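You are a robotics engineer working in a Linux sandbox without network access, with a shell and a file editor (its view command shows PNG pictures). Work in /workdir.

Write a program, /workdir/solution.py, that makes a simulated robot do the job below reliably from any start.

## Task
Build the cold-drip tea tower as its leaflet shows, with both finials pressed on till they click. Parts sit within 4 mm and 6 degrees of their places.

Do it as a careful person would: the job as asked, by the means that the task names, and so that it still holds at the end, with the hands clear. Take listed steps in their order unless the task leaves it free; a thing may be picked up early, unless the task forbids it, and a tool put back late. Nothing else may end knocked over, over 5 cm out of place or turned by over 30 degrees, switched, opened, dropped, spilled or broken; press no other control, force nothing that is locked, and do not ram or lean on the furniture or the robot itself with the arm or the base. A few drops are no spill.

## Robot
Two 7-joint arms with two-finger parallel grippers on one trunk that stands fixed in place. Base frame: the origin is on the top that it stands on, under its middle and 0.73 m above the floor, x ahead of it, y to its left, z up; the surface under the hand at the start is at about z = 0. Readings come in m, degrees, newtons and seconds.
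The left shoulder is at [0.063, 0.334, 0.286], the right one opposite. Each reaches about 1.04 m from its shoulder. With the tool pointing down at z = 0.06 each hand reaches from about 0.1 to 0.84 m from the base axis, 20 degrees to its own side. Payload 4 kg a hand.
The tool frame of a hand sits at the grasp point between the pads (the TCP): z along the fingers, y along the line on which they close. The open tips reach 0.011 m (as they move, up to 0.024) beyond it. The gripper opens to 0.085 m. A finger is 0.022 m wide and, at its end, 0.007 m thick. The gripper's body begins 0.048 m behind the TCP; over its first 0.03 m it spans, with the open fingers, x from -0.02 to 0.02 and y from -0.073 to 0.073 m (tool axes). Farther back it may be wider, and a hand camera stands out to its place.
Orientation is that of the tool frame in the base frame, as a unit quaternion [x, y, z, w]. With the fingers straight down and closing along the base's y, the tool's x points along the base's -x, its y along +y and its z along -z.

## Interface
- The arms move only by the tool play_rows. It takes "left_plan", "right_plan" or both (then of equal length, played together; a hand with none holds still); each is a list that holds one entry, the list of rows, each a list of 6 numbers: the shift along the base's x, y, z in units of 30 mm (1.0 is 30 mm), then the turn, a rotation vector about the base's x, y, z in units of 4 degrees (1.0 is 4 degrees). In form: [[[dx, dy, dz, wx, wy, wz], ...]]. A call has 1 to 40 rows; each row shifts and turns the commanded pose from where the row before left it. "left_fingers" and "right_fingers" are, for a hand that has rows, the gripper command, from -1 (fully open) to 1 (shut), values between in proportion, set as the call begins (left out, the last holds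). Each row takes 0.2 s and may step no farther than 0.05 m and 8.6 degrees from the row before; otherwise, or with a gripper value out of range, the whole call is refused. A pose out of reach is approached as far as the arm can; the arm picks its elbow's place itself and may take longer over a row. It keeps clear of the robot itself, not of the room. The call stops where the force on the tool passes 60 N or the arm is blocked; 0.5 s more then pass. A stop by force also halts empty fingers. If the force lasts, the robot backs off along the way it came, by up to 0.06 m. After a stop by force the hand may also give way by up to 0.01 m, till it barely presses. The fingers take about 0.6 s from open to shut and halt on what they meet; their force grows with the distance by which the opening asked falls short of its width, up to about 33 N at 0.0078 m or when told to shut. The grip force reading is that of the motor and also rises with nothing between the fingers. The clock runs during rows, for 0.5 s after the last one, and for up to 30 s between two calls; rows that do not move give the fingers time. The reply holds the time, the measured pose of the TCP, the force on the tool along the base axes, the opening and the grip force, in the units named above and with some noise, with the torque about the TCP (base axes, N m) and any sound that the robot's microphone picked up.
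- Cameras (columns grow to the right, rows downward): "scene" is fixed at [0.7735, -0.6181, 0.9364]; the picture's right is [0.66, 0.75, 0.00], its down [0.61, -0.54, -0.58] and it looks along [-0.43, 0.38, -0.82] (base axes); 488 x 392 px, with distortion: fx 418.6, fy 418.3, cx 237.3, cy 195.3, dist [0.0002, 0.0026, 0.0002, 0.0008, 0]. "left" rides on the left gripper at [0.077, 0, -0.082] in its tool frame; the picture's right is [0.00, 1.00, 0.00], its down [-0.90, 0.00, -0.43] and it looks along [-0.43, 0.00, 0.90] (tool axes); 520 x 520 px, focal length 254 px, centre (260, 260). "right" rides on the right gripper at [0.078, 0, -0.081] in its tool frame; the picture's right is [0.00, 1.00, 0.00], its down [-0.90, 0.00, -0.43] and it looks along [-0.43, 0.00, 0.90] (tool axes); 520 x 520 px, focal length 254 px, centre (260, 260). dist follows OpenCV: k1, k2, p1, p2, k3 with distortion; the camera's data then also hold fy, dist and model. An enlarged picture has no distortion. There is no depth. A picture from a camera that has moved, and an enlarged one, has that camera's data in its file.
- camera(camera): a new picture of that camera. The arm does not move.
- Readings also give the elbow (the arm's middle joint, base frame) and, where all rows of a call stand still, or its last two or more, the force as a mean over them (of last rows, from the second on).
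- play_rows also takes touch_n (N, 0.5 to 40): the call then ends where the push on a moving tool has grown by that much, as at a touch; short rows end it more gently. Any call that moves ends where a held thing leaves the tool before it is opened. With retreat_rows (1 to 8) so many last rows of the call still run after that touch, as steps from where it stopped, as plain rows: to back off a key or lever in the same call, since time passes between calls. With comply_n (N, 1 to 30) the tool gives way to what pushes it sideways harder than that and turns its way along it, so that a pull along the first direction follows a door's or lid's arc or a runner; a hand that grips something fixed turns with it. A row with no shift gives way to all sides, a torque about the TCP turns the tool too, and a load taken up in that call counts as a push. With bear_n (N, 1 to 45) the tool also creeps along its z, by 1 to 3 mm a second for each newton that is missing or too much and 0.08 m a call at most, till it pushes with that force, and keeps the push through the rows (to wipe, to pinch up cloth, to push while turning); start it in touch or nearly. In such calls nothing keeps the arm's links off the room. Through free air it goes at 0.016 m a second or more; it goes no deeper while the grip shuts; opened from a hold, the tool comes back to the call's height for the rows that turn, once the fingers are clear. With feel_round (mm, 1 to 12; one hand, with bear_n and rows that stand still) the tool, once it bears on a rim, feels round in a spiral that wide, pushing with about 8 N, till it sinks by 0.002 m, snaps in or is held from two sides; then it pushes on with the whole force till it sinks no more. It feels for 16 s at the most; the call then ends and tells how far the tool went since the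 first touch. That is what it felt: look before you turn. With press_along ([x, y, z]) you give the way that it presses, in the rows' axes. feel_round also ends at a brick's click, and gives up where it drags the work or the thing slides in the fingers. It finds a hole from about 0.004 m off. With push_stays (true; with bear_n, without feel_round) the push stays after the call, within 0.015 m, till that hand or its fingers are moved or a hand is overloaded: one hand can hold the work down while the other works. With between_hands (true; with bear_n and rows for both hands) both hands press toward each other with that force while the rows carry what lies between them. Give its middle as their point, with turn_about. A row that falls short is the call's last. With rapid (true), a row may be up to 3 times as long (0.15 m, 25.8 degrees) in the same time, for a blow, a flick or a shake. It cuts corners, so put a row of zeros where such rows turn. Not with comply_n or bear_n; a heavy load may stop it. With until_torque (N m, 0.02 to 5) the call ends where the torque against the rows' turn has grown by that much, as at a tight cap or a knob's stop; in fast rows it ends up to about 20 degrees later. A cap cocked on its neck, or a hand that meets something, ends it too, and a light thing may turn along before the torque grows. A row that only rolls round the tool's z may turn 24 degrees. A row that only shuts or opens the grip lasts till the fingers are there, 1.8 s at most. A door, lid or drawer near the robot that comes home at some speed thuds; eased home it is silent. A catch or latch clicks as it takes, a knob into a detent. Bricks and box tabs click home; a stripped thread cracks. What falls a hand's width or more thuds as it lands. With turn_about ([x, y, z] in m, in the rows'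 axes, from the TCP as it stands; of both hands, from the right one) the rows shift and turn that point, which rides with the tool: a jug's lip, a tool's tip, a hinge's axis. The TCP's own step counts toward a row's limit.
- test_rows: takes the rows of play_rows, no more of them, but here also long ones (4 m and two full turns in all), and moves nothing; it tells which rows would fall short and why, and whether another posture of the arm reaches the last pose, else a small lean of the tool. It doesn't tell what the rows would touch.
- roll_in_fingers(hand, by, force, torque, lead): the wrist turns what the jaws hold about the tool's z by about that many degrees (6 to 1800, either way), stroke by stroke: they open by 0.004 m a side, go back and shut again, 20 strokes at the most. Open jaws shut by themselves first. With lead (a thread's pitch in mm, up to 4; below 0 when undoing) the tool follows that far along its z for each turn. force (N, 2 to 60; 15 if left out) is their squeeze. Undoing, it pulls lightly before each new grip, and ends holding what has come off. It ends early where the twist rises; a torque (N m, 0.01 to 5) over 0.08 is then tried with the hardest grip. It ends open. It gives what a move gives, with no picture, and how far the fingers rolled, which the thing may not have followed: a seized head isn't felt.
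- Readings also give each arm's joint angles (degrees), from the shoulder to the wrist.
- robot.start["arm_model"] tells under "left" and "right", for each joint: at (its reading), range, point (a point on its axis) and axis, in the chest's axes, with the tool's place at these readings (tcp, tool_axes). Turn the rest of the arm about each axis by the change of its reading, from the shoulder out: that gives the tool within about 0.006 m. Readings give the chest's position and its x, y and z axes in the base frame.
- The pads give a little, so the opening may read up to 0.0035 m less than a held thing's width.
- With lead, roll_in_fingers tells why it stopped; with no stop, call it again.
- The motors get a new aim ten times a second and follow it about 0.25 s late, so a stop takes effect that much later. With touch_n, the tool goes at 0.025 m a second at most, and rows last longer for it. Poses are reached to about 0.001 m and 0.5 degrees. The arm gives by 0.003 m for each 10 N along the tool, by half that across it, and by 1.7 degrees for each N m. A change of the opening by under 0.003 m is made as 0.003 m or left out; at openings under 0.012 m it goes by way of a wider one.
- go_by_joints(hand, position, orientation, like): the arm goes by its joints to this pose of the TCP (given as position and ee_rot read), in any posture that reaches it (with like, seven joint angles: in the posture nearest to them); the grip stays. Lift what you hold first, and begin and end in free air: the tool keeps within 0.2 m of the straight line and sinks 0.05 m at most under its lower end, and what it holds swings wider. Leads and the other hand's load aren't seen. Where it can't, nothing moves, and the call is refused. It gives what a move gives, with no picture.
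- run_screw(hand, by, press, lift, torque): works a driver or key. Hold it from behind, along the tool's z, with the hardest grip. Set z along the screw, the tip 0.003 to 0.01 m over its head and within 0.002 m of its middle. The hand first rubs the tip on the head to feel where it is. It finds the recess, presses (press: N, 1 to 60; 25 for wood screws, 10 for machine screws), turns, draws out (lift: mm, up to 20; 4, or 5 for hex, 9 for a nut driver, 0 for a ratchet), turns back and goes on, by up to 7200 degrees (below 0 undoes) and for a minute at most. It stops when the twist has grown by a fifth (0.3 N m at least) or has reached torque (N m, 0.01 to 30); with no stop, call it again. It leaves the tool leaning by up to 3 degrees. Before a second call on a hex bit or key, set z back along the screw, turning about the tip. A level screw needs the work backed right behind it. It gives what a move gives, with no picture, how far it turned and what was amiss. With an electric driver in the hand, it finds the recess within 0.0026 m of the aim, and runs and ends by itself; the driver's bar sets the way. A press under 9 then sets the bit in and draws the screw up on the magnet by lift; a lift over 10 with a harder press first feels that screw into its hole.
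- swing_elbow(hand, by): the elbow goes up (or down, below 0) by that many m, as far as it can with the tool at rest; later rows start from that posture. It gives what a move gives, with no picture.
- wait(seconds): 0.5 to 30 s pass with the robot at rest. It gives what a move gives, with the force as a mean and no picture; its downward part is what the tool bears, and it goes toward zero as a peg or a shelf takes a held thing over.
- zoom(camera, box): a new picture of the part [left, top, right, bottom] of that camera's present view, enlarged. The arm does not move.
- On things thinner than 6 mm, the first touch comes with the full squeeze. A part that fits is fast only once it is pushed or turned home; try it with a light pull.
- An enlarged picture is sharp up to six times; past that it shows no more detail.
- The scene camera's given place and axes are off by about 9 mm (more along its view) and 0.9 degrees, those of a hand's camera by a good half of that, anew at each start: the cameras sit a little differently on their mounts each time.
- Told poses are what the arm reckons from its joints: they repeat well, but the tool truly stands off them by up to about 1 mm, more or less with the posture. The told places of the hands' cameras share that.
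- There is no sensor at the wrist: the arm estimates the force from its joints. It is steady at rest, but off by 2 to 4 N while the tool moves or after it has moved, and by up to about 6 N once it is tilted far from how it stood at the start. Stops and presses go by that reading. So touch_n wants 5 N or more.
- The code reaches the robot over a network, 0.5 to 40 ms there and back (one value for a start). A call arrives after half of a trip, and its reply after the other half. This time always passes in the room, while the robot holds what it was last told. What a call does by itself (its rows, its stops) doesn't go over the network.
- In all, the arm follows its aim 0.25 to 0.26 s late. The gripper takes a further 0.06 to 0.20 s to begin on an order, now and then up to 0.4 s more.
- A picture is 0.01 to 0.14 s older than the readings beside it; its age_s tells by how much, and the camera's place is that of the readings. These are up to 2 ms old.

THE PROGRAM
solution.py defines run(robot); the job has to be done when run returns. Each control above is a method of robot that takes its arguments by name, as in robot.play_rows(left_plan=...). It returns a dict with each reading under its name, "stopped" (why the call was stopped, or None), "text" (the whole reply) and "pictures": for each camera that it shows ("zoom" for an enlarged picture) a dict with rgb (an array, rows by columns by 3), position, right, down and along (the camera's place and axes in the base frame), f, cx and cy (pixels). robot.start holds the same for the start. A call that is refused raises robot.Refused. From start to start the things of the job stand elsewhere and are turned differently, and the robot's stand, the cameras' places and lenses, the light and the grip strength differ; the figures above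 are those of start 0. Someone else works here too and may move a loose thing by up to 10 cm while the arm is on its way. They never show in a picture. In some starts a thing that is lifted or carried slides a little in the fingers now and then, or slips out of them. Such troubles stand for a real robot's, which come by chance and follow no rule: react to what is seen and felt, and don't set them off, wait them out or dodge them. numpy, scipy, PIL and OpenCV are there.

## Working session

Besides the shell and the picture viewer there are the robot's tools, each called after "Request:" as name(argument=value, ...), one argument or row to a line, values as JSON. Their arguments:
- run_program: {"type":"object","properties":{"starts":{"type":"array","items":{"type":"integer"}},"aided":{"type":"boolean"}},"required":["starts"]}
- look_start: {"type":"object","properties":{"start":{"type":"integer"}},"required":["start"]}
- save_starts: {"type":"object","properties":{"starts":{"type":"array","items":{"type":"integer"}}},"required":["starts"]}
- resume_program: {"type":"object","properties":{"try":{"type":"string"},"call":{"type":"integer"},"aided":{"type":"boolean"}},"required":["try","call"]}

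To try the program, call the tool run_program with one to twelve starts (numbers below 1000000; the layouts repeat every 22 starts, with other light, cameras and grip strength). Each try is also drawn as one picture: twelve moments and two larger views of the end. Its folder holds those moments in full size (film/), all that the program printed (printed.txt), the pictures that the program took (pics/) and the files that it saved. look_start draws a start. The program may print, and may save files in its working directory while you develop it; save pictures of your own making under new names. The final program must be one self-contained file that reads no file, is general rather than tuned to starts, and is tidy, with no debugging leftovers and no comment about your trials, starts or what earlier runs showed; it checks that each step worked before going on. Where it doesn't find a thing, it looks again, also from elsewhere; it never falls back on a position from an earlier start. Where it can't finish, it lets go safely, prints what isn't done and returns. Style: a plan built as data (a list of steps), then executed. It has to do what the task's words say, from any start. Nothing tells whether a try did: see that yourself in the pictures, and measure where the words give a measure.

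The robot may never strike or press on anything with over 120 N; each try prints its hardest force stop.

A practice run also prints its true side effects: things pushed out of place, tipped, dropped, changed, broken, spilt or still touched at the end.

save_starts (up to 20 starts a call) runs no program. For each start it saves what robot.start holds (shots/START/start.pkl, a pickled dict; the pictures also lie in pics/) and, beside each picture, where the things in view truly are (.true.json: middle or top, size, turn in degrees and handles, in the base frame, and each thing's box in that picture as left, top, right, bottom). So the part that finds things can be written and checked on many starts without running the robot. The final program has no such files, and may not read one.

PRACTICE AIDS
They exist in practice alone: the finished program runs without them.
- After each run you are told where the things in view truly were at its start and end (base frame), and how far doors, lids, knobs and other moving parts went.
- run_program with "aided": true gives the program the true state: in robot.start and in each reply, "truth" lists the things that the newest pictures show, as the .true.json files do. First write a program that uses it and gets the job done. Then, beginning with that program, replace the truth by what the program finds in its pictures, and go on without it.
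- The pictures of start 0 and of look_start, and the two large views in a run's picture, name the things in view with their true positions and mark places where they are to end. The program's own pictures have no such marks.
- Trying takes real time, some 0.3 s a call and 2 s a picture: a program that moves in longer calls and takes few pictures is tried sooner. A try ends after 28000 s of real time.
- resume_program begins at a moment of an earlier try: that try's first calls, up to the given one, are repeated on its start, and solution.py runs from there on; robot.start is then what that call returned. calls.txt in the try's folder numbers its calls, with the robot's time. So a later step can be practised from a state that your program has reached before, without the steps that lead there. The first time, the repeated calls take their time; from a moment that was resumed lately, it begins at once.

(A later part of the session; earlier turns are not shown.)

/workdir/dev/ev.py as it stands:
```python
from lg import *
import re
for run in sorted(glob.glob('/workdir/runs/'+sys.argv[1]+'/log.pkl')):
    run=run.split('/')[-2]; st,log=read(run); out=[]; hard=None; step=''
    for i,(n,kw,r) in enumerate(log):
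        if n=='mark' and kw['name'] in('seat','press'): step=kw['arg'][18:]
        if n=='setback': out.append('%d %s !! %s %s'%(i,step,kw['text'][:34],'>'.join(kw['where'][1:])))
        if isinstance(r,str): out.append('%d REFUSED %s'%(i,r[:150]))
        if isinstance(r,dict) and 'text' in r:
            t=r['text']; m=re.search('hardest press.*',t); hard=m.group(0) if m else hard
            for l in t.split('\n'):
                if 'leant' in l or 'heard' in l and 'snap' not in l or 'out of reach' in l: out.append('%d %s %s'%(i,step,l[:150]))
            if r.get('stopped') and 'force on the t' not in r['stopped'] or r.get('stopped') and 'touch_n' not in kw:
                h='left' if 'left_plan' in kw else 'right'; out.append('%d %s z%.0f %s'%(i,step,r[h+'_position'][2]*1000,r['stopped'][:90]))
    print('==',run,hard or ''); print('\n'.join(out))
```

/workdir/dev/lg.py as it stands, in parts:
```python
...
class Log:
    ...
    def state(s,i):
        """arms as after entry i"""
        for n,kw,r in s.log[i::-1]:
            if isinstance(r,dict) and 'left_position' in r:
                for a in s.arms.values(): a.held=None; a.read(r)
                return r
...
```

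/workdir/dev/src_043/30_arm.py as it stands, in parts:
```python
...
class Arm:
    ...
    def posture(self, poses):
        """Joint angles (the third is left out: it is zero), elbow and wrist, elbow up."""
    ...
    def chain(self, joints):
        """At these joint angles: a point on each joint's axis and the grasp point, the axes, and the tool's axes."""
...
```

Request:
run_program(
  starts=[285,278,269,281,299,280,307,300,283,272,266,270],
)

```text
start 285: the program ran to its end; ended at 1721 s after 836 calls; force stops 0; side effects: none; picture: runs/043_start285/film.png
truly, at the start (base frame, m): tower base middle [0.302, 0.25, 0.02], turned -95.0 degrees; drip flask middle [0.139, 0.251, 0.04], turned 73.0 degrees; walnut column middle [0.651, 0.316, 0.067], turned -153.0 degrees; brass column middle [0.683, 0.253, 0.059], turned -153.0 degrees; tower shelf middle [0.625, 0.097, 0.021], turned -174.0 degrees; walnut column middle [0.585, 0.281, 0.067], turned -153.0 degrees; brass column middle [0.617, 0.219, 0.059], turned -153.0 degrees; tower shelf middle [0.635, 0.008, 0.021], turned -174.0 degrees; short brew glass middle [0.099, 0.056, 0.032], turned -67.0 degrees; leaf basket middle [0.279, -0.044, 0.024], turned -105.0 degrees; tall water glass middle [0.166, 0.155, 0.044], turned 44.0 degrees; tank lid middle [0.376, -0.024, 0.009], turned 156.0 degrees; drip needle middle [0.543, 0.22, 0.071], turned -153.0 degrees; tower finial middle [0.429, 0.267, 0.011], turned 74.0 degrees; tower finial middle [-0.048, 0.277, 0.011], turned -108.0 degrees; leaflet middle [0.581, -0.234, 0.133], turned 171.0 degrees
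truly, at the end (base frame, m): tower base middle [0.302, 0.25, 0.02], turned -95.0 degrees; drip flask middle [0.302, 0.25, 0.056], turned 68.0 degrees; walnut column middle [0.296, 0.191, 0.083], turned 67.0 degrees; brass column middle [0.307, 0.31, 0.18], turned 112.0 degrees; tower shelf middle [0.302, 0.25, 0.217], turned -95.0 degrees; walnut column middle [0.307, 0.31, 0.083], turned 82.0 degrees; brass column middle [0.296, 0.19, 0.18], turned 127.0 degrees; tower shelf middle [0.301, 0.251, 0.122], turned -95.0 degrees; short brew glass middle [0.301, 0.252, 0.145], turned -180.0 degrees; leaf basket middle [0.302, 0.251, 0.163], turned -21.0 degrees; tall water glass middle [0.303, 0.249, 0.252], turned 38.0 degrees; tank lid middle [0.302, 0.248, 0.299], turned 135.0 degrees; drip needle middle [0.387, 0.225, 0.019], turned -104.0 degrees; tower finial middle [0.296, 0.19, 0.236], turned -93.0 degrees; tower finial middle [0.307, 0.31, 0.236], turned 133.0 degrees; leaflet middle [0.581, -0.234, 0.133], turned 171.0 degrees
panel 6: seat the finial (second): the finial has turned in the fingers
panel 6: seat the finial (second): the finial is not where it was
panel 8: seat the drip needle: the drip needle is not where it was
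panel 8: seat the drip needle: the drip needle is not where it was
panel 8: seat the drip needle: the drip needle is not where it was
panel 8: seat the drip needle: the drip needle is not where it was
panel 8: seat the drip needle: the drip needle is not where it was
panel 8: seat the drip needle: no drip needle was found
panel 8: seat the drip needle: the drip needle is not where it was
panel 8: seat the drip needle: the drip needle is not where it was
panel 8: seat the drip needle: the drip needle is not where it was
panel 8: seat the drip needle: the drip needle is not where it was
panel 8: seat the drip needle: no clear path for the right hand
panel 8: seat the drip needle: no clear path for the right hand
panel 8: seat the drip needle: the drip needle is not where it was
panel 8: seat the drip needle: the drip needle is not where it was
panel 8: seat the drip needle: the drip needle cannot be reached
panel 8: seat the drip needle: no clear path for the right hand
Not done: panel 8: seat the drip needle
t 1721.0 real 2089

start 278: the program ran to its end; ended at 804 s after 474 calls; force stops 0; side effects: none; picture: runs/043_start278/film.png
truly, at the start (base frame, m): tower base middle [0.299, -0.167, 0.02], turned -47.0 degrees; drip flask middle [0.132, 0.211, 0.04], turned 62.0 degrees; walnut column middle [0.681, -0.311, 0.067], turned 138.0 degrees; brass column middle [0.634, -0.363, 0.059], turned 138.0 degrees; tower shelf middle [0.476, -0.378, 0.021], turned 158.0 degrees; walnut column middle [0.625, -0.261, 0.067], turned 138.0 degrees; brass column middle [0.578, -0.314, 0.059], turned 138.0 degrees; tower shelf middle [0.443, -0.462, 0.021], turned 158.0 degrees; short brew glass middle [-0.007, -0.199, 0.032], turned -113.0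 degrees; leaf basket middle [0.246, 0.067, 0.024], turned -93.0 degrees; tall water glass middle [0.151, -0.242, 0.044], turned 106.0 degrees; tank lid middle [0.484, -0.046, 0.009], turned 19.0 degrees; drip needle middle [0.553, -0.244, 0.071], turned 138.0 degrees; tower finial middle [0.161, 0.031, 0.011], turned -179.0 degrees; tower finial middle [0.411, -0.092, 0.011], turned 59.0 degrees; leaflet middle [0.291, -0.58, 0.133], turned 129.0 degrees
truly, at the end (base frame, m): tower base middle [0.299, -0.167, 0.02], turned -47.0 degrees; drip flask middle [0.298, -0.167, 0.056], turned 106.0 degrees; walnut column middle [0.258, -0.123, 0.083], turned 168.0 degrees; brass column middle [0.34, -0.21, 0.18], turned 91.0 degrees; tower shelf middle [0.299, -0.167, 0.217], turned 133.0 degrees; walnut column middle [0.34, -0.21, 0.083], turned 122.0 degrees; brass column middle [0.258, -0.124, 0.18], turned -57.0 degrees; tower shelf middle [0.299, -0.167, 0.122], turned 133.0 degrees; short brew glass middle [0.299, -0.167, 0.145], turned 111.0 degrees; leaf basket middle [0.299, -0.167, 0.163], turned -120.0 degrees; tall water glass middle [0.299, -0.167, 0.252], turned 104.0 degrees; tank lid middle [0.299, -0.167, 0.299], turned -3.0 degrees; drip needle middle [0.299, -0.167, 0.277], turned 121.0 degrees; tower finial middle [0.34, -0.21, 0.236], turned -32.0 degrees; tower finial middle [0.258, -0.124, 0.236], turned -47.0 degrees; leaflet middle [0.291, -0.58, 0.133], turned 129.0 degrees
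The tower is built.
t 804.5 real 1203

start 269: the program ran to its end; ended at 918 s after 505 calls; force stops 0; side effects: none; picture: runs/043_start269/film.png
truly, at the start (base frame, m): tower base middle [0.3, 0.143, 0.02], turned 178.0 degrees; drip flask middle [0.027, 0.101, 0.04], turned -12.0 degrees; walnut column middle [0.667, 0.26, 0.067], turned 163.0 degrees; brass column middle [0.647, 0.194, 0.059], turned 163.0 degrees; tower shelf middle [0.591, 0.095, 0.021], turned 169.0 degrees; walnut column middle [0.595, 0.282, 0.067], turned 163.0 degrees; brass column middle [0.575, 0.215, 0.059], turned 163.0 degrees; tower shelf middle [0.574, 0.007, 0.021], turned 169.0 degrees; short brew glass middle [0.065, -0.127, 0.032], turned 50.0 degrees; leaf basket middle [0.172, -0.053, 0.024], turned 57.0 degrees; tall water glass middle [0.262, -0.011, 0.044], turned -169.0 degrees; tank lid middle [-0.055, 0.201, 0.009], turned 118.0 degrees; drip needle middle [0.523, 0.268, 0.071], turned 163.0 degrees; tower finial middle [0.31, 0.266, 0.011], turned -82.0 degrees; leaflet middle [0.535, -0.206, 0.133], turned -170.0 degrees; shelf rest middle [0.582, 0.051, 0.008], turned 169.0 degrees
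truly, at the end (base frame, m): tower base middle [0.3, 0.143, 0.02], turned 178.0 degrees; drip flask middle [0.3, 0.143, 0.056], turned -14.0 degrees; walnut column middle [0.24, 0.146, 0.083], turned 87.0 degrees; brass column middle [0.36, 0.142, 0.18], turned 177.0 degrees; tower shelf middle [0.301, 0.144, 0.217], turned 178.0 degrees; walnut column middle [0.36, 0.142, 0.083], turned 146.0 degrees; brass column middle [0.24, 0.146, 0.18], turned 176.0 degrees; tower shelf middle [0.301, 0.144, 0.122], turned 178.0 degrees; short brew glass middle [0.301, 0.143, 0.145], turned 48.0 degrees; leaf basket middle [0.3, 0.143, 0.163], turned 130.0 degrees; tall water glass middle [0.301, 0.144, 0.252], turned -141.0 degrees; tank lid middle [0.302, 0.143, 0.299], turned 11.0 degrees; drip needle middle [0.301, 0.143, 0.277], turned 176.0 degrees; tower finial middle [0.24, 0.146, 0.236], turned -45.0 degrees; tower finial middle [0.36, 0.142, 0.236], turned -104.0 degrees; leaflet middle [0.535, -0.206, 0.133], turned -170.0 degrees
panel 6: seat the finial (second): no clear path for the right hand
panel 6: seat the finial (second): no clear path for the right hand
The tower is built.
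t 917.5 real 1306

start 281: the program ran to its end; ended at 813 s after 486 calls; force stops 0; side effects: none; picture: runs/043_start281/film.png
truly, at the start (base frame, m): tower base middle [0.333, 0.097, 0.02], turned 179.0 degrees; drip flask middle [0.315, -0.065, 0.04], turned 112.0 degrees; walnut column middle [0.651, 0.237, 0.067], turned 177.0 degrees; brass column middle [0.647, 0.167, 0.059], turned 177.0 degrees; tower shelf middle [0.604, 0.065, 0.021], turned -158.0 degrees; walnut column middle [0.576, 0.241, 0.067], turned 177.0 degrees; brass column middle [0.572, 0.171, 0.059], turned 177.0 degrees; tower shelf middle [0.637, -0.019, 0.021], turned -158.0 degrees; short brew glass middle [0.172, 0.097, 0.032], turned 113.0 degrees; leaf basket middle [0.238, 0.229, 0.024], turned -172.0 degrees; tall water glass middle [0.111, -0.003, 0.044], turned 67.0 degrees; tank lid middle [0.109, 0.211, 0.009], turned -100.0 degrees; drip needle middle [0.509, 0.21, 0.071], turned 177.0 degrees; tower finial middle [0.107, 0.102, 0.011], turned -120.0 degrees; tower finial middle [0.031, 0.138, 0.011], turned 167.0 degrees; leaflet middle [0.425, -0.289, 0.133], turned 171.0 degrees
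truly, at the end (base frame, m): tower base middle [0.333, 0.097, 0.02], turned 179.0 degrees; drip flask middle [0.333, 0.097, 0.056], turned 114.0 degrees; walnut column middle [0.393, 0.095, 0.083], turned -139.0 degrees; brass column middle [0.393, 0.095, 0.18], turned -172.0 degrees; tower shelf middle [0.334, 0.097, 0.122], turned 179.0 degrees; walnut column middle [0.273, 0.097, 0.083], turned 136.0 degrees; brass column middle [0.273, 0.097, 0.18], turned -169.0 degrees; tower shelf middle [0.334, 0.097, 0.217], turned 179.0 degrees; short brew glass middle [0.334, 0.097, 0.145], turned 127.0 degrees; leaf basket middle [0.334, 0.096, 0.163], turned 172.0 degrees; tall water glass middle [0.333, 0.097, 0.252], turned 66.0 degrees; tank lid middle [0.332, 0.097, 0.299], turned -108.0 degrees; drip needle middle [0.333, 0.097, 0.277], turned 146.0 degrees; tower finial middle [0.393, 0.095, 0.236], turned -43.0 degrees; tower finial middle [0.273, 0.097, 0.236], turned 27.0 degrees; leaflet middle [0.425, -0.289, 0.133], turned 171.0 degrees
panel 4: seat the brew glass: the brew glass is not where it was
The tower is built.
t 813.0 real 1150

start 299: the program ran to its end; ended at 2518 s after 1225 calls; force stops 0; side effects: none; picture: runs/043_start299/film.png
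truly, at the start (base frame, m): tower base middle [0.38, 0.069, 0.02], turned 6.0 degrees; drip flask middle [0.318, 0.255, 0.04], turned 170.0 degrees; walnut column middle [0.618, 0.29, 0.067], turned 172.0 degrees; brass column middle [0.608, 0.221, 0.059], turned 172.0 degrees; tower shelf middle [0.587, 0.082, 0.021], turned -171.0 degrees; walnut column middle [0.544, 0.301, 0.067], turned 172.0 degrees; brass column middle [0.534, 0.232, 0.059], turned 172.0 degrees; tower shelf middle [0.602, -0.007, 0.021], turned -171.0 degrees; short brew glass middle [-0.069, 0.118, 0.032], turned -124.0 degrees; leaf basket middle [0.213, 0.116, 0.024], turned 175.0 degrees; tall water glass middle [0.231, -0.102, 0.044], turned -77.0 degrees; tank lid middle [0.142, 0.199, 0.009], turned 157.0 degrees; drip needle middle [0.475, 0.276, 0.071], turned 172.0 degrees; tower finial middle [0.152, 0.323, 0.011], turned -164.0 degrees; tower finial middle [0.388, 0.319, 0.011], turned 97.0 degrees; leaflet middle [0.59, -0.191, 0.133], turned -179.0 degrees
truly, at the end (base frame, m): tower base middle [0.38, 0.069, 0.02], turned 6.0 degrees; drip flask middle [0.381, 0.069, 0.056], turned 160.0 degrees; walnut column middle [0.44, 0.075, 0.083], turned 133.0 degrees; brass column middle [0.32, 0.063, 0.18], turned -166.0 degrees; tower shelf middle [0.38, 0.069, 0.217], turned -175.0 degrees; walnut column middle [0.321, 0.063, 0.083], turned 162.0 degrees; brass column middle [0.44, 0.075, 0.18], turned -168.0 degrees; tower shelf middle [0.38, 0.069, 0.122], turned -175.0 degrees; short brew glass middle [0.38, 0.069, 0.145], turned -163.0 degrees; leaf basket middle [0.381, 0.069, 0.163], turned -180.0 degrees; tall water glass middle [0.231, -0.102, 0.044], turned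 -77.0 degrees; tank lid middle [0.13, 0.184, 0.009], turned 152.0 degrees; drip needle middle [0.475, 0.276, 0.071], turned 172.0 degrees; tower finial middle [0.152, 0.228, 0.011], turned 125.0 degrees; tower finial middle [0.32, 0.063, 0.236], turned -32.0 degrees; leaflet middle [0.59, -0.191, 0.133], turned -179.0 degrees
panel 6: seat the shelf: the shelf is not where it was
panel 6: seat the finial (first): the finial is not where it was
panel 6: seat the finial (first): the finial is not where it was
panel 6: seat the finial (second): the finial cannot be reached
panel 6: seat the finial (second): no finial was found
panel 6: seat the finial (second): no finial was found
panel 6: seat the finial (second): no finial was found
panel 6: seat the finial (second): no finial was found
panel 6: seat the finial (second): no finial was found
panel 6: seat the finial (second): no finial was found
panel 6: seat the finial (second): no finial was found
panel 6: seat the finial (second): no finial was found
panel 6: seat the finial (second): no finial was found
panel 6: seat the finial (second): no finial was found
panel 6: seat the finial (second): no finial was found
panel 6: seat the finial (second): no finial was found
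panel 6: seat the finial (second): no finial was found
panel 6: seat the finial (second): no finial was found
panel 6: seat the finial (second): no finial was found
Not done: panel 6: seat the finial (second); panel 6: press the finial (second); panel 7: seat the water glass; panel 8: seat the lid; panel 8: seat the drip needle
t 2517.5 real 2575

start 280: the program ran to its end; ended at 837 s after 502 calls; force stops 0; side effects: none; picture: runs/043_start280/film.png
truly, at the start (base frame, m): tower base middle [0.265, -0.288, 0.02], turned -141.0 degrees; drip flask middle [0.129, 0.123, 0.04], turned -80.0 degrees; walnut column middle [0.679, -0.325, 0.067], turned 122.0 degrees; brass column middle [0.619, -0.362, 0.059], turned 122.0 degrees; tower shelf middle [0.489, -0.353, 0.021], turned 130.0 degrees; walnut column middle [0.639, -0.262, 0.067], turned 122.0 degrees; brass column middle [0.579, -0.299, 0.059], turned 122.0 degrees; tower shelf middle [0.42, -0.412, 0.021], turned 130.0 degrees; short brew glass middle [0.412, -0.144, 0.032], turned -33.0 degrees; leaf basket middle [0.275, -0.067, 0.024], turned 35.0 degrees; tall water glass middle [0.149, -0.204, 0.044], turned -93.0 degrees; tank lid middle [0.398, -0.034, 0.009], turned 173.0 degrees; drip needle middle [0.574, -0.225, 0.071], turned 122.0 degrees; tower finial middle [0.212, -0.03, 0.011], turned -76.0 degrees; leaflet middle [0.265, -0.622, 0.133], turned 136.0 degrees; shelf rest middle [0.455, -0.382, 0.008], turned 130.0 degrees
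truly, at the end (base frame, m): tower base middle [0.265, -0.288, 0.02], turned -141.0 degrees; drip flask middle [0.265, -0.288, 0.056], turned -73.0 degrees; walnut column middle [0.312, -0.251, 0.083], turned 101.0 degrees; brass column middle [0.312, -0.251, 0.18], turned 161.0 degrees; tower shelf middle [0.265, -0.288, 0.122], turned -142.0 degrees; walnut column middle [0.218, -0.326, 0.083], turned -139.0 degrees; tower shelf middle [0.264, -0.289, 0.217], turned -141.0 degrees; short brew glass middle [0.265, -0.288, 0.145], turned -39.0 degrees; leaf basket middle [0.265, -0.288, 0.163], turned -1.0 degrees; tall water glass middle [0.264, -0.289, 0.252], turned -69.0 degrees; tank lid middle [0.265, -0.29, 0.299], turned 136.0 degrees; drip needle middle [0.265, -0.29, 0.277], turned 116.0 degrees; tower finial middle [0.218, -0.326, 0.236], turned -83.0 degrees; tower finial middle [0.312, -0.251, 0.236], turned -17.0 degrees; leaflet middle [0.265, -0.622, 0.133], turned 136.0 degrees
panel 2: seat the flask: the flask is not where it was
The tower is built.
t 837.1 real 1236

start 307: the program ran to its end; ended at 867 s after 492 calls; force stops 0; side effects: none; picture: runs/043_start307/film.png
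truly, at the start (base frame, m): tower base middle [0.302, 0.25, 0.02], turned -95.0 degrees; drip flask middle [0.139, 0.251, 0.04], turned 73.0 degrees; walnut column middle [0.651, 0.316, 0.067], turned -153.0 degrees; brass column middle [0.683, 0.253, 0.059], turned -153.0 degrees; tower shelf middle [0.625, 0.097, 0.021], turned -174.0 degrees; walnut column middle [0.585, 0.281, 0.067], turned -153.0 degrees; brass column middle [0.617, 0.219, 0.059], turned -153.0 degrees; tower shelf middle [0.635, 0.008, 0.021], turned -174.0 degrees; short brew glass middle [0.099, 0.056, 0.032], turned -67.0 degrees; leaf basket middle [0.279, -0.044, 0.024], turned -105.0 degrees; tall water glass middle [0.166, 0.155, 0.044], turned 44.0 degrees; tank lid middle [0.376, -0.024, 0.009], turned 156.0 degrees; drip needle middle [0.543, 0.22, 0.071], turned -153.0 degrees; tower finial middle [0.429, 0.267, 0.011], turned 74.0 degrees; tower finial middle [-0.048, 0.277, 0.011], turned -108.0 degrees; column rack middle [0.607, 0.254, 0.033], turned -153.0 degrees
truly, at the end (base frame, m): tower base middle [0.302, 0.25, 0.02], turned -95.0 degrees; drip flask middle [0.302, 0.25, 0.056], turned 68.0 degrees; walnut column middle [0.296, 0.19, 0.083], turned 67.0 degrees; brass column middle [0.307, 0.31, 0.18], turned -68.0 degrees; tower shelf middle [0.301, 0.251, 0.217], turned -95.0 degrees; walnut column middle [0.307, 0.31, 0.083], turned 82.0 degrees; brass column middle [0.296, 0.19, 0.18], turned 127.0 degrees; tower shelf middle [0.302, 0.251, 0.122], turned -95.0 degrees; short brew glass middle [0.302, 0.251, 0.145], turned -177.0 degrees; leaf basket middle [0.301, 0.252, 0.163], turned -21.0 degrees; tall water glass middle [0.302, 0.25, 0.252], turned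 38.0 degrees; tank lid middle [0.301, 0.25, 0.299], turned 122.0 degrees; drip needle middle [0.302, 0.251, 0.277], turned -128.0 degrees; tower finial middle [0.296, 0.19, 0.236], turned -94.0 degrees; tower finial middle [0.307, 0.31, 0.236], turned 98.0 degrees; leaflet middle [0.581, -0.234, 0.133], turned 171.0 degrees
The tower is built.
t 866.9 real 1194

start 300: the program ran to its end; ended at 907 s after 531 calls; force stops 0; side effects: none; picture: runs/043_start300/film.png
truly, at the start (base frame, m): tower base middle [0.299, -0.167, 0.02], turned -47.0 degrees; drip flask middle [0.132, 0.211, 0.04], turned 62.0 degrees; walnut column middle [0.681, -0.311, 0.067], turned 138.0 degrees; brass column middle [0.634, -0.363, 0.059], turned 138.0 degrees; tower shelf middle [0.476, -0.378, 0.021], turned 158.0 degrees; walnut column middle [0.625, -0.261, 0.067], turned 138.0 degrees; brass column middle [0.578, -0.314, 0.059], turned 138.0 degrees; tower shelf middle [0.443, -0.462, 0.021], turned 158.0 degrees; short brew glass middle [-0.007, -0.199, 0.032], turned -113.0 degrees; leaf basket middle [0.246, 0.067, 0.024], turned -93.0 degrees; tall water glass middle [0.151, -0.242, 0.044], turned 106.0 degrees; tank lid middle [0.484, -0.046, 0.009], turned 19.0 degrees; drip needle middle [0.553, -0.244, 0.071], turned 138.0 degrees; tower finial middle [0.411, -0.092, 0.011], turned 59.0 degrees; leaflet middle [0.291, -0.58, 0.133], turned 129.0 degrees; shelf rest middle [0.46, -0.42, 0.008], turned 158.0 degrees
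truly, at the end (base frame, m): tower base middle [0.299, -0.167, 0.02], turned -47.0 degrees; drip flask middle [0.299, -0.168, 0.056], turned 111.0 degrees; walnut column middle [0.258, -0.124, 0.083], turned -177.0 degrees; brass column middle [0.34, -0.21, 0.18], turned 92.0 degrees; tower shelf middle [0.299, -0.167, 0.217], turned 133.0 degrees; walnut column middle [0.34, -0.21, 0.083], turned 122.0 degrees; brass column middle [0.258, -0.124, 0.18], turned -58.0 degrees; tower shelf middle [0.299, -0.167, 0.122], turned 133.0 degrees; short brew glass middle [0.299, -0.167, 0.145], turned 96.0 degrees; leaf basket middle [0.299, -0.167, 0.163], turned -119.0 degrees; tall water glass middle [0.299, -0.167, 0.252], turned 119.0 degrees; tank lid middle [0.299, -0.168, 0.299], turned -1.0 degrees; drip needle middle [0.299, -0.168, 0.277], turned 122.0 degrees; tower finial middle [0.34, -0.21, 0.236], turned -59.0 degrees; tower finial middle [0.258, -0.124, 0.236], turned -48.0 degrees; leaflet middle [0.291, -0.58, 0.133], turned 129.0 degrees
panel 6: seat the finial (first): the finial is not where it was
panel 8: seat the lid: the lid is not where it was
The tower is built.
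t 906.9 real 1259

start 283: the program ran to its end; ended at 932 s after 507 calls; force stops 0; side effects: none; picture: runs/043_start283/film.png
truly, at the start (base frame, m): tower base middle [0.4, -0.061, 0.02], turned -42.0 degrees; drip flask middle [0.084, -0.113, 0.04], turned 16.0 degrees; walnut column middle [0.669, -0.273, 0.067], turned 119.0 degrees; brass column middle [0.608, -0.307, 0.059], turned 119.0 degrees; tower shelf middle [0.37, -0.281, 0.021], turned 130.0 degrees; walnut column middle [0.632, -0.208, 0.067], turned 119.0 degrees; brass column middle [0.571, -0.242, 0.059], turned 119.0 degrees; tower shelf middle [0.301, -0.339, 0.021], turned 130.0 degrees; short brew glass middle [0.194, -0.054, 0.032], turned 22.0 degrees; leaf basket middle [0.187, 0.206, 0.024], turned -105.0 degrees; tall water glass middle [0.205, -0.181, 0.044], turned 51.0 degrees; tank lid middle [0.251, 0.102, 0.009], turned -58.0 degrees; drip needle middle [0.57, -0.168, 0.071], turned 119.0 degrees; tower finial middle [0.107, 0.009, 0.011], turned -67.0 degrees; tower finial middle [0.304, -0.173, 0.011], turned 17.0 degrees; shelf rest middle [0.335, -0.31, 0.008], turned 130.0 degrees
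truly, at the end (base frame, m): tower base middle [0.4, -0.061, 0.02], turned -42.0 degrees; drip flask middle [0.401, -0.062, 0.056], turned 123.0 degrees; walnut column middle [0.445, -0.101, 0.083], turned 92.0 degrees; brass column middle [0.445, -0.101, 0.18], turned 93.0 degrees; tower shelf middle [0.4, -0.062, 0.122], turned 138.0 degrees; walnut column middle [0.355, -0.021, 0.083], turned 78.0 degrees; brass column middle [0.355, -0.021, 0.18], turned 18.0 degrees; tower shelf middle [0.4, -0.061, 0.217], turned 138.0 degrees; short brew glass middle [0.4, -0.061, 0.145], turned 26.0 degrees; leaf basket middle [0.4, -0.06, 0.163], turned -102.0 degrees; tall water glass middle [0.401, -0.062, 0.252], turned 84.0 degrees; tank lid middle [0.401, -0.063, 0.299], turned -11.0 degrees; drip needle middle [0.401, -0.063, 0.277], turned 123.0 degrees; tower finial middle [0.445, -0.101, 0.236], turned 47.0 degrees; tower finial middle [0.355, -0.021, 0.236], turned -27.0 degrees; leaflet middle [0.256, -0.573, 0.133], turned 129.0 degrees
The tower is built.
t 932.0 real 1290

start 272: the program ran to its end; ended at 832 s after 490 calls; force stops 0; side effects: none; picture: runs/043_start272/film.png
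truly, at the start (base frame, m): tower base middle [0.371, 0.09, 0.02], turned -93.0 degrees; drip flask middle [0.423, 0.292, 0.04], turned 24.0 degrees; walnut column middle [0.685, 0.304, 0.067], turned 179.0 degrees; brass column middle [0.684, 0.234, 0.059], turned 179.0 degrees; tower shelf middle [0.592, 0.096, 0.021], turned -178.0 degrees; walnut column middle [0.61, 0.306, 0.067], turned 179.0 degrees; brass column middle [0.609, 0.236, 0.059], turned 179.0 degrees; tower shelf middle [0.595, 0.006, 0.021], turned -178.0 degrees; leaf basket middle [0.304, 0.309, 0.024], turned -154.0 degrees; tall water glass middle [0.186, -0.016, 0.044], turned 91.0 degrees; tank lid middle [0.118, 0.231, 0.009], turned -3.0 degrees; drip needle middle [0.545, 0.272, 0.071], turned 179.0 degrees; tower finial middle [0.266, 0.175, 0.011], turned 139.0 degrees; tower finial middle [0.271, 0.234, 0.011], turned 71.0 degrees; leaflet middle [0.49, -0.189, 0.133], turned -171.0 degrees; shelf rest middle [0.593, 0.051, 0.008], turned -178.0 degrees
truly, at the end (base frame, m): tower base middle [0.371, 0.09, 0.02], turned -93.0 degrees; drip flask middle [0.371, 0.09, 0.056], turned -54.0 degrees; walnut column middle [0.368, 0.03, 0.083], turned 131.0 degrees; brass column middle [0.375, 0.151, 0.18], turned 101.0 degrees; tower shelf middle [0.372, 0.09, 0.217], turned -93.0 degrees; walnut column middle [0.375, 0.15, 0.083], turned 71.0 degrees; brass column middle [0.368, 0.031, 0.18], turned 102.0 degrees; tower shelf middle [0.372, 0.09, 0.122], turned -93.0 degrees; short brew glass middle [0.372, 0.089, 0.145], turned 11.0 degrees; leaf basket middle [0.372, 0.089, 0.163], turned -173.0 degrees; tall water glass middle [0.372, 0.091, 0.252], turned 88.0 degrees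; tank lid middle [0.371, 0.092, 0.299], turned 174.0 degrees; drip needle middle [0.372, 0.092, 0.277], turned 146.0 degrees; tower finial middle [0.375, 0.151, 0.236], turned -26.0 degrees; tower finial middle [0.368, 0.031, 0.236], turned 71.0 degrees; leaflet middle [0.49, -0.189, 0.133], turned -171.0 degrees
The tower is built.
t 832.5 real 1190

start 266: the program ran to its end; ended at 806 s after 469 calls; force stops 0; side effects: none; picture: runs/043_start266/film.png
truly, at the start (base frame, m): tower base middle [0.32, 0.11, 0.02], turned 180.0 degrees; drip flask middle [0.158, 0.264, 0.04], turned -155.0 degrees; walnut column middle [0.685, 0.266, 0.067], turned 178.0 degrees; brass column middle [0.683, 0.196, 0.059], turned 178.0 degrees; tower shelf middle [0.573, 0.087, 0.021], turned 169.0 degrees; walnut column middle [0.61, 0.268, 0.067], turned 178.0 degrees; brass column middle [0.608, 0.198, 0.059], turned 178.0 degrees; tower shelf middle [0.556, -0.001, 0.021], turned 169.0 degrees; short brew glass middle [0.174, -0.105, 0.032], turned -96.0 degrees; leaf basket middle [0.407, 0.233, 0.024], turned -144.0 degrees; tall water glass middle [0.279, -0.018, 0.044], turned 8.0 degrees; tank lid middle [0.304, 0.253, 0.009], turned 11.0 degrees; drip needle middle [0.544, 0.235, 0.071], turned 178.0 degrees; tower finial middle [0.1, 0.088, 0.011], turned 165.0 degrees; tower finial middle [0.411, 0.313, 0.011], turned -131.0 degrees; leaflet middle [0.488, -0.248, 0.133], turned -160.0 degrees
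truly, at the end (base frame, m): tower base middle [0.32, 0.11, 0.02], turned -180.0 degrees; drip flask middle [0.321, 0.11, 0.056], turned -140.0 degrees; walnut column middle [0.38, 0.11, 0.083], turned -137.0 degrees; brass column middle [0.26, 0.11, 0.18], turned -166.0 degrees; tower shelf middle [0.32, 0.111, 0.217], turned -180.0 degrees; walnut column middle [0.26, 0.11, 0.083], turned 134.0 degrees; brass column middle [0.38, 0.11, 0.18], turned -167.0 degrees; tower shelf middle [0.321, 0.11, 0.122], turned -179.0 degrees; short brew glass middle [0.321, 0.11, 0.145], turned -50.0 degrees; leaf basket middle [0.321, 0.11, 0.163], turned -144.0 degrees; tall water glass middle [0.321, 0.11, 0.252], turned 8.0 degrees; tank lid middle [0.321, 0.11, 0.299], turned 11.0 degrees; drip needle middle [0.321, 0.11, 0.277], turned 149.0 degrees; tower finial middle [0.26, 0.11, 0.236], turned -36.0 degrees; tower finial middle [0.38, 0.11, 0.236], turned 58.0 degrees; leaflet middle [0.488, -0.248, 0.133], turned -160.0 degrees
The tower is built.
t 805.5 real 1152

start 270: the program ran to its end; ended at 856 s after 504 calls; force stops 0; side effects: none; picture: runs/043_start270/film.png
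truly, at the start (base frame, m): tower base middle [0.35, 0.115, 0.02], turned -175.0 degrees; drip flask middle [0.109, 0.008, 0.04], turned -106.0 degrees; walnut column middle [0.644, 0.307, 0.067], turned 172.0 degrees; brass column middle [0.634, 0.238, 0.059], turned 172.0 degrees; tower shelf middle [0.56, 0.15, 0.021], turned -169.0 degrees; walnut column middle [0.57, 0.318, 0.067], turned 172.0 degrees; brass column middle [0.559, 0.248, 0.059], turned 172.0 degrees; tower shelf middle [0.577, 0.062, 0.021], turned -169.0 degrees; short brew glass middle [0.195, -0.002, 0.032], turned 37.0 degrees; leaf basket middle [0.105, 0.142, 0.024], turned 172.0 degrees; tall water glass middle [0.295, -0.041, 0.044], turned -67.0 degrees; tank lid middle [0.111, -0.172, 0.009], turned -114.0 degrees; drip needle middle [0.5, 0.293, 0.071], turned 172.0 degrees; tower finial middle [0.355, 0.305, 0.011], turned -97.0 degrees; tower finial middle [0.184, 0.268, 0.011], turned -12.0 degrees; shelf rest middle [0.569, 0.106, 0.008], turned -169.0 degrees
truly, at the end (base frame, m): tower base middle [0.35, 0.115, 0.02], turned -175.0 degrees; drip flask middle [0.351, 0.114, 0.056], turned -70.0 degrees; walnut column middle [0.41, 0.12, 0.083], turned 138.0 degrees; brass column middle [0.29, 0.11, 0.18], turned -169.0 degrees; tower shelf middle [0.349, 0.115, 0.217], turned -175.0 degrees; walnut column middle [0.29, 0.11, 0.083], turned 161.0 degrees; brass column middle [0.41, 0.12, 0.18], turned -168.0 degrees; tower shelf middle [0.351, 0.116, 0.122], turned -175.0 degrees; short brew glass middle [0.35, 0.116, 0.145], turned 87.0 degrees; leaf basket middle [0.35, 0.115, 0.163], turned 174.0 degrees; tall water glass middle [0.35, 0.115, 0.252], turned -36.0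 degrees; tank lid middle [0.35, 0.115, 0.299], turned -94.0 degrees; drip needle middle [0.35, 0.115, 0.277], turned 131.0 degrees; tower finial middle [0.29, 0.11, 0.236], turned 62.0 degrees; tower finial middle [0.41, 0.12, 0.236], turned -55.0 degrees; leaflet middle [0.452, -0.273, 0.133], turned -172.0 degrees
panel 6: seat the shelf: the shelf is not where it was
The tower is built.
t 856.0 real 1202
```

```bash
cd /workdir/dev; python ev.py '043*' | cut -c1-170 | uniq -f1 | head -80; cat t44.py
```

```text
== 043_start266 
892 finial (second) left hand out of reach, approached as far as the arm can: row 1
== 043_start269 
718 finial (first) left hand out of reach, approached as far as the arm can: row 1
844 finial (second) !! no clear path for the right hand fetch>shift>pick>take_hold>overlook>go>refuse
== 043_start270 
625 shelf z92 stopped in row 7 (right hand): the held thing left the tool; the commanded pose is now the
627 shelf !! the shelf is not where it was fetch>pick>rise>slide>arrive>check_hold
== 043_start272 
43  right hand out of reach, approached as far as the arm can: row 1
718 finial (first) left hand out of reach, approached as far as the arm can: row 1
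904 finial (second) right hand out of reach, approached as far as the arm can: row 1
== 043_start278 

== 043_start280 
122 flask !! the flask is not where it was fetch>pick>take_hold>sight
== 043_start281 
373 brew glass !! the brew glass is not where it was fetch>pick>take_hold>sight
933 finial (second) right hand out of reach, approached as far as the arm can: row 1
== 043_start283 

== 043_start285 
989 finial (second) left hand out of reach, approached as far as the arm can: row 1
1071 finial (second) !! the finial has turned in the finge <genexpr>>offer>line_up
1130 finial (second) z150 stopped in row 9 (left hand): the held thing left the tool; the commanded pose is now the 
1132 finial (second) !! the finial is not where it was <genexpr>>offer>line_up>overlook>go>arrive>check_hold
1459 drip needle heard: thud
1459 drip needle z376 stopped in row 8 (right hand): the held thing left the tool; the commanded pose is now the
1461 drip needle !! the drip needle is not where it wa <genexpr>>offer>line_up>overlook>go>arrive>check_hold
1505 drip needle !! the drip needle is not where it wa fetch>shift>pick>take_hold>sight
1629 drip needle !! the drip needle is not where it wa fetch>pick>take_hold>sight
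1775 drip needle !! no drip needle was found fetch
1840 drip needle !! the drip needle is not where it wa fetch>shift>examine>sight
1891 drip needle !! the drip needle is not where it wa fetch>shift>pick>take_hold>sight
1948 drip needle !! the drip needle is not where it wa fetch>shift>examine>sight
2012 drip needle !! the drip needle is not where it wa fetch>shift>pick>take_hold>sight
2085 drip needle !! no clear path for the right hand fetch>pick>take_hold>overlook>go>refuse
2114 drip needle !! the drip needle is not where it wa fetch>shift>examine>sight
2205 drip needle !! the drip needle is not where it wa fetch>pick>take_hold>sight
2250 drip needle !! the drip needle cannot be reached fetch>shift
2287 drip needle !! no clear path for the right hand fetch>pick>take_hold>overlook>go>refuse
== 043_start299 
618 shelf z257 stopped in row 6 (right hand): the held thing left the tool; the commanded pose is now the
620 shelf !! the shelf is not where it was <genexpr>>offer>line_up>overlook>go>arrive>check_hold
743 finial (first) z119 stopped in row 8 (right hand): the held thing left the tool; the commanded pose is now the
745 finial (first) !! the finial is not where it was fetch>shift>put_down>go>arrive>check_hold
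877 finial (first) z67 stopped in row 5 (right hand): the held thing left the tool; the commanded pose is now the
879 finial (first) !! the finial is not where it was fetch>shift>pick>rise>slide>arrive>check_hold
1221 finial (second) !! the finial cannot be reached fetch>shift
1301 finial (second) !! no finial was found fetch
== 043_start300 
68  right hand out of reach, approached as far as the arm can: row 1
720 finial (first) z70 stopped in row 6 (right hand): the held thing left the tool; the commanded pose is now the
722 finial (first) !! the finial is not where it was fetch>shift>pick>rise>slide>arrive>check_hold
1246 lid z84 stopped in row 7 (left hand): the held thing left the tool; the commanded pose is now the 
1248 lid !! the lid is not where it was fetch>pick>rise>slide>arrive>check_hold
== 043_start307 
716 finial (first) left hand out of reach, approached as far as the arm can: row 1
843 finial (second) left hand out of reach, approached as far as the arm can: row 1
# t44.py RUN n... : pictures n with the beliefs drawn
from lg import *
L=Log(sys.argv[1]); ims=[]
for n in map(int,sys.argv[2:]):
    v=L.view(n); im=np.ascontiguousarray(np.clip(v.rgb[:,:,::-1]*1.25,0,255).astype(np.uint8)); k=480/im.shape[0]; im=cv2.resize(im,(480,480),interpolation=cv2.INTER_CUBIC)
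    for j in range(n+2,len(L.log)):
        if L.log[j][0]!='fit': break
        last=L.log[j][1]
    else: last=None
    if L.log[n+2][0]=='fit' and not v.held:
        for kn,f in zip(last['kinds'],last['after']): draw_thing(v,im,Thing(KINDS[kn],f),k=k)
    if v.held: draw_thing(v,im,v.held,k=k,col=(0,0,255))
    cv2.putText(im,str(n),(5,20),0,0.7,(255,255,255),2); ims.append(im)
sheet(ims,3)
```

```bash
cd /workdir/dev; cat src/55_find.py
```

```text
# ---------------------------------------------------------------- finding things by their colour

# Brightness, red against green and green against blue, as logarithms against the table's, and their spreads.
SHADES = [
    ("table", (0, 0, 0), (0.15, 0.03, 0.045)),
    ("table", (-0.3, 0.05, 0.05), (0.2, 0.035, 0.05)),
    ("beech", (0.2, -0.06, -0.06), (0.08, 0.02, 0.03)),
    ("glass", (-0.14, -0.13, -0.13), (0.14, 0.06, 0.055)),
    ("slate", (-0.47, -0.2, -0.32), (0.18, 0.035, 0.04)),
    ("walnut", (-0.48, 0.17, 0.02), (0.24, 0.06, 0.12)),
    ("walnut", (-0.2, 0.04, -0.18), (0.16, 0.06, 0.08)),
    ("brass", (-0.2, 0.06, 0.55), (0.45, 0.15, 0.25)),
    ("leaves", (-0.92, -0.23, -0.13), (0.2, 0.06, 0.08)),
    ("paper", (0.35, -0.19, -0.3), (0.25, 0.04, 0.05)),
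    ("paper", (0.1, -0.17, -0.27), (0.3, 0.05, 0.06)),
    ("other", (-0.8, -0.1, -0.15), (0.6, 0.25, 0.25)),
]
TINTS = sorted({tint for tint, _, _ in SHADES})
# The tints that speak for each look; a glint on glass is as white as paper.
LOOKS = {tint: {tint} for tint in TINTS} | {"glass": {"glass", "paper"}, "not wood": {*TINTS} - {"table", "beech"}}
VOTES = np.array([[tint in tints for tints in LOOKS.values()] for tint in TINTS], float)
CELL, LAYER = 4, 8
GRID = np.mgrid[-240:900:CELL, -760:520:CELL, :1][..., 0].transpose(1, 2, 0).astype(float)


def tint_shares(view, blocks):
    """For each pixel the share, in percent, that each tint has in it; all zero where one of the blocks shows."""
    logs = np.log(cv2.GaussianBlur(view.rgb.astype(np.float32), None, 0.7) + 4)
    shades = np.dstack([logs.mean(2), logs[..., 0] - logs[..., 1], logs[..., 1] - logs[..., 2]])
    wooden = (np.abs(shades - [5.2, 0.3, 0.4]) < [0.85, 0.2, 0.2]).all(2)
    shares = np.zeros((*wooden.shape, len(TINTS)), np.float32)
    if wooden.any():
        shades -= np.median(shades[wooden], axis=0)
        for tint, mean, spread in SHADES:
            odds = np.exp(-0.5 * (((shades - mean) / spread) ** 2).sum(2)) / np.prod(spread) ** 0.7
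            shares[..., TINTS.index(tint)] += odds + 1e-3 * (tint == "other")
        shares /= shares.sum(2, keepdims=True)
    pixels = (np.mgrid[:104, :104].T + 0.5) * len(wooden) / 104
    rays = unit(np.dstack([pixels - view.centre, np.full((104, 104), view.focal)])) @ view.frame[:3, :3].T
    far = view.eye + rays * view.eye[2] / np.maximum(-rays[..., 2:], 0.1)
    hidden = np.any([block.hides(view.eye, far, 3) for block in view.fingers + view.load + blocks], axis=0)
    shares[cv2.resize(hidden.astype(np.uint8), wooden.shape, interpolation=cv2.INTER_NEAREST) > 0] = 0
    return np.round(100 * shares).astype(np.uint8)


def probes(kind, lying, stress=2):
    """Points in a part, with weights that sum to 1, and points just beside it, with weights that sum to -1.

    The weights grow with a power of the part's radius there.
    """
    if kind.slab:
        spread = np.array(list(itertools.product(np.linspace(-1, 1, 8), np.linspace(-1, 1, 8))))
        rim = spread[np.abs(spread).max(1) == 1]
        flat = np.vstack([spread * np.subtract(kind.slab[:2], 5), rim * np.add(kind.slab[:2], 8)])
        weights = np.append(np.full(len(spread), 1 / len(spread)), np.full(len(rim), -1 / len(rim)))
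        return np.column_stack([flat, np.full(len(flat), kind.slab[2])]), weights
    heights = np.linspace(2 if lying or kind.tint == "glass" else max(kind.grip_low - 8, 2), kind.height - 2, 8)
    radii = np.interp(heights, *np.transpose(kind.profile)[::-1])
    weights = radii ** stress / (radii ** stress).sum()
    rings = [*zip(0.6 * radii, heights, weights), *zip(radii + 8, heights, -weights * (1 - 0.3 * lying))]
    rings += [(3, -7, -0.15), (3, kind.height + 7, -0.15)] * lying
    return np.vstack([circle(r, z, count=8) for r, z, _ in rings]), np.repeat([ring[2] / 8 for ring in rings], 8)


class Survey:
    """What several views together show of the room over the table, besides some blocks that are known."""

    def __init__(self, views, blocks, screens=None):
        self.views, self.screens = views, blocks if screens is None else screens
        self.shares = [tint_shares(view, blocks) for view in views]
        self.layers = {}

    def layer(self, tint, z):
        """Over GRID, how much the views speak for a tint at a height: from -0.3 to 0.7, and 0 where unseen."""
        z = LAYER * round(z / LAYER)
        if z not in self.layers:
            total = np.zeros((*GRID.shape[:2], len(TINTS)), np.float32)
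            for view, shares in zip(self.views, self.shares):
                pixels = view.project(GRID + UP * z)
                shown = view.shows(pixels)
                columns, rows = np.round(pixels[shown]).astype(int).T
                total[shown] += shares[rows, columns]
            seen = total.sum(2, keepdims=True)
            votes = total @ VOTES
            self.layers[z] = np.round(100 * (votes - 0.3 * seen) / (seen + 100)).astype(np.int8)
        return self.layers[z][..., list(LOOKS).index(tint)] * np.float32(0.01)

    def table_edge(self):
        """The frame of the table's front edge, where the wood ends to the robot's left or ahead."""
        wood = (self.layer("table", 0) + self.layer("beech", 0)).ravel()
        seen = wood != 0
        drops = []
        for heading in range(10, 120):
            strips = np.clip(GRID.reshape(-1, 3)[seen] @ level(heading) // CELL, 0, 160).astype(int)
            summed = np.cumsum(np.bincount(strips, wood[seen] + 0.1, 161))
            drops += [(2 * summed[i] - summed[i - 10] - summed[i + 10], heading, i + 1) for i in range(60, 150)]
        _, heading, strip = max(drops)
        return frame_at(level(heading) * strip * CELL, heading - 90)

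    def candidates(self, kind, stance, allowed, few):
        """The few best places (score, thing) for a part that rests so, among the allowed cells of GRID."""
        lying = stance[0] % 180 != 0
        points, weights = probes(kind, lying)
        tint = "not wood" if lying and kind.tint in ("glass", "leaves") else kind.tint
        span = 360 if lying else 180 if kind.slab else 1
        frames = [stood(kind, stance, np.zeros(3), heading)
                  for heading in np.arange(0, span, np.clip(450 / max(kind.radius, kind.height / 2), 3, 15))]
        best, which, found = np.zeros(GRID.shape[:2]), np.zeros(GRID.shape[:2], int), []
        for index, frame in enumerate(frames):
            score = sum(weight * np.roll(self.layer(tint, point[2]), -np.rint(point[:2] / CELL).astype(int), (0, 1))
                        for weight, point in zip(weights.tolist(), placed(frame, points)))
            better = allowed & (score > best)
            best[better], which[better] = score[better], index
        while len(found) < few and best.max() > 0.08:
            cell = np.unravel_index(best.argmax(), best.shape)
            thing = Thing(kind, frame_at(GRID[cell]) @ frames[which[cell]])
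            found.append((best[cell], thing))
            best[np.linalg.norm(GRID - GRID[cell], axis=2) < max(30, 1.5 * min(kind.slab[:2] or [kind.radius]))] = 0
        return found

    def tumbled(self, thing):
        """Near a rod, the place and attitude (score, thing) for which the tints speak most."""
        kind, chance = thing.kind, np.random.default_rng(0)
        (points, weights), grip = probes(kind, True, 1), UP * kind.grip_lying
        tint = "not wood" if kind is NEEDLE else kind.tint
        volume = np.dstack([self.layer(tint, z) for z in range(0, LOOSE_HEIGHT, LAYER)])
        pivots, turns = np.tile(placed(thing.frame, grip), (1500, 1)), Rotation.identity(1500)
        for shift, turn in zip(np.geomspace(20, 1, 7), np.geomspace(90, 1.5, 7)):
            pivots = pivots + chance.normal(0, shift, pivots.shape)
            turns = Rotation.from_rotvec(chance.normal(0, turn, pivots.shape), degrees=True) * turns
            spread = pivots[:, None] + (points - grip) @ turns.as_matrix().transpose(0, 2, 1)
            scores = weights @ map_coordinates(volume, ((spread - GRID[0, 0]) / [CELL, CELL, LAYER]).T, order=1)
            best = np.argsort(-scores)[:50].repeat(30)
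            pivots, turns = pivots[best], turns[best]
        return scores.max(), Thing(kind, aimed(pivots[0], turns[0].apply(UP)) @ frame_at(-grip))

    def sharpest(self, point, few=7):
        """The few views that show a point the largest."""
        views = [view for view in self.views if view.shows(view.project(point), 10)
                 and not any(block.hides(view.eye, point) for block in view.fingers + self.screens)]
        return sorted(views, key=lambda view: np.linalg.norm(view.eye - point))[:few]

    def places(self, kind, few, allowed, any_way):
        """Likely places (score, thing) for a part, in its usual stance or in any way that it may have fallen."""
        places = [place for stance in kind.stances[:None if any_way else 1]
                  for place in self.candidates(kind, stance, allowed, few)]
        if any_way and kind in RODS:
            places += [self.tumbled(thing) for _, thing in sorted(places, key=lambda place: -place[0])[:few]]
        return [place for place in places if place[0] > 0.15]

    def find(self, kinds, allowed, known, any_way, mistaken):
        """As many parts of these kinds as the views plainly show in the allowed cells, apart from the known things.

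        A place counts for less each time that it has already proved mistaken.
        """
        rated, kinds, found = [], list(kinds), []
        for kind in dict.fromkeys(kinds):
            for score, thing in self.places(kind, kinds.count(kind) + 3, allowed, any_way):
                reach = np.clip(0.6 * kind.radius, 8, 16)
                quality = fit_loose(self.sharpest(thing.middle), thing, reach, self.screens)
                quality -= 0.1 * sum(old.kind is kind and thing.apart(old) < 10 for old in mistaken)
                if quality > 0.3:
                    rated.append((quality + score / 4 - 0.08 * thing.tumbled, thing))
        for _, thing in sorted(rated, key=lambda pair: -pair[0]):
            if thing.kind in kinds and not any(overlap(thing, other) for other in known + found):
                kinds.remove(thing.kind)
                found.append(thing)
        return found


def overlap(a, b):
    """Whether two things would have to share their room; rods may lean on one another, or stand in the rack."""
    def inside(thing, other):
        points = np.linspace(thing.foot, thing.top, 9)
        if not {a.kind, b.kind} <= RODS | {RACK}:
            points = np.vstack([points, thing.points])
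        return (np.min([block.distance(points) for block in other.blocks()], axis=0) < -3).sum()

    for part, holder in ((a, b), (b, a)):
        if holder.kind is REST:
            return False
        if holder.kind is RACK and part.kind in RODS:
            return inside(part, holder) > 2 * (part.foot[2] > 3)
    return inside(a, b) + inside(b, a) > 0
```

```bash
cd /workdir/dev; python lg.py 043_start266 888 897 | grep -v "   fit" | cut -c1-250; python lg.py 043_start272 40 47 | grep -v "   fit" | cut -c1-250; python - <<'E'
from lg import *
for run in sorted(glob.glob('/workdir/runs/043*/log.pkl')):
    L=Log(run.split('/')[-2])
    for i,(n,kw,r) in enumerate(L.log):
        if n=='swing_elbow':
            a=L.arms[kw['hand']]; L.state(i-1); p0=a.pose; q0=a.joints[2]; d0=np.linalg.norm(a.chain(a.joints)[0][3]-a.posture(a.pose)[1]); L.state(i)
            print(L.run[-3:],i,'q3 %.0f>%.0f off %.0f>%.0f'%(q0,a.joints[2],d0,np.linalg.norm(a.chain(a.joints)[0][3]-a.posture(a.pose)[1])),(a.pose-p0).round(1),p0.round(),'reach' in r['text'])
E
```

```text
888 play l 6  t600 [108.6  84.4  77.7 -35.1  30. ] o21.6 f [ 1. -1. -1.] q3 -2  
889 ## put_down 
890 play l 40  t610 [ 172.8 -147.8  110.4  227.3  -45.2] o21.6 f [-0. -1. -1.] q3 -49  
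891 play l 8  t612 [ 137.5 -159.4   85.3  180.   -55.3] o21.6 f [ 1. -0. -1.] q3 -48  
892 swin l 0 {'by': 0.3} t615 [ 137.  -160.1   85.3  180.2  -55.2] o21.6 f [ 1.  1. -1.] q3 2  ['left hand out of reach, approached as far as the arm can: row 1']
893 ## lower 
894 play l 22 {'touch_n': 8} t620 [ 137.3 -160.4   27.3  180.1  -55.2] o21.6 f [1. 0. 1.] q3 2 stopped in row 22 (left hand): the force on the to 
895 wait r 0 {'seconds': 1} t622 [ 428.8 -238.1  430.8   13.9    0.3] o0.0 f [ 0. -1. -1.] q3 9  
896 ## let_go 
40 camera right 
42 play r 13 {'fingers': -1.0} t71 [326.9 134.8 168.5 -46.4  -0.1] o85.1 f [ 1.  0. -2.] q3 29  
43 swin r 0 {'by': 0.3} t72 [326.8 135.  168.5 -46.3  -0. ] o85.1 f [ 2.  0. -2.] q3 19  ['right hand out of reach, approached as far as the arm can: row 1']
44 camera right 
46 zoom right [100, 0, 432, 332]
266 892 q3 -48>2 off 170>2 [-0.5 -0.7  0.   0.2  0.1] [ 138. -159.   85.  180.  -55.] True
269 718 q3 35>15 off 100>38 [0.3 0.8 0.  0.1 0.1] [495. 117. 117.  43. -29.] True
272 43 q3 29>19 off 70>43 [-0.1  0.2  0.   0.1  0. ] [327. 135. 168. -46.  -0.] True
272 718 q3 -40>-14 off 148>53 [-0.5 -0.1 -0.2 -0.1  0.3] [448. 292.  91. 240. -42.] True
272 904 q3 30>8 off 93>19 [ 0.2  0.1 -0.3 -0.1 -0.1] [268. 308. 160.  40. -50.] True
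281 933 q3 40>24 off 105>57 [-0.4 -0.2  0.5 -0.  -0. ] [ 32. 140. 158.  15.  15.] True
281 934 q3 24>9 off 57>17 [0.1 0.  0.2 0.  0. ] [ 32. 139. 159.  15.  15.] True
285 989 q3 -43>-10 off 160>41 [-0.4  0.   0.4 -0.2  0.1] [ 253. -112.   90.  210.  -42.] True
300 68 q3 -37>-37 off 59>58 [ 0.   0.2 -0.1 -0.1  0. ] [ 338. -211.  167.  134.    0.] True
300 69 q3 -37>-37 off 58>58 [0.  0.  0.1 0.  0. ] [ 338. -210.  167.  134.    0.] True
300 70 q3 -37>-37 off 58>58 [ 0.  -0.1  0.   0.   0. ] [ 338. -210.  167.  134.    0.] True
300 77 q3 -37>-37 off 58>58 [0.  0.1 0.  0.  0. ] [ 338. -211.  167.  134.    0.] True
300 78 q3 -37>-37 off 58>58 [0. 0. 0. 0. 0.] [ 338. -210.  167.  134.    0.] True
300 79 q3 -37>-37 off 58>58 [0. 0. 0. 0. 0.] [ 338. -210.  167.  134.    0.] True
307 716 q3 49>19 off 171>58 [ 0.2  0.3 -0.2 -0.1  0.2] [432. 106.  92.  60. -42.] True
307 843 q3 -32>-32 off 59>59 [ 0.  -0.1  0.   0.1 -0.1] [-51. 277. 160. 233.  30.] True
307 844 q3 -32>-32 off 59>59 [0. 0. 0. 0. 0.] [-51. 277. 160. 233.  30.] True
307 845 q3 -32>-32 off 59>59 [0. 0. 0. 0. 0.] [-51. 277. 160. 233.  30.] True
```

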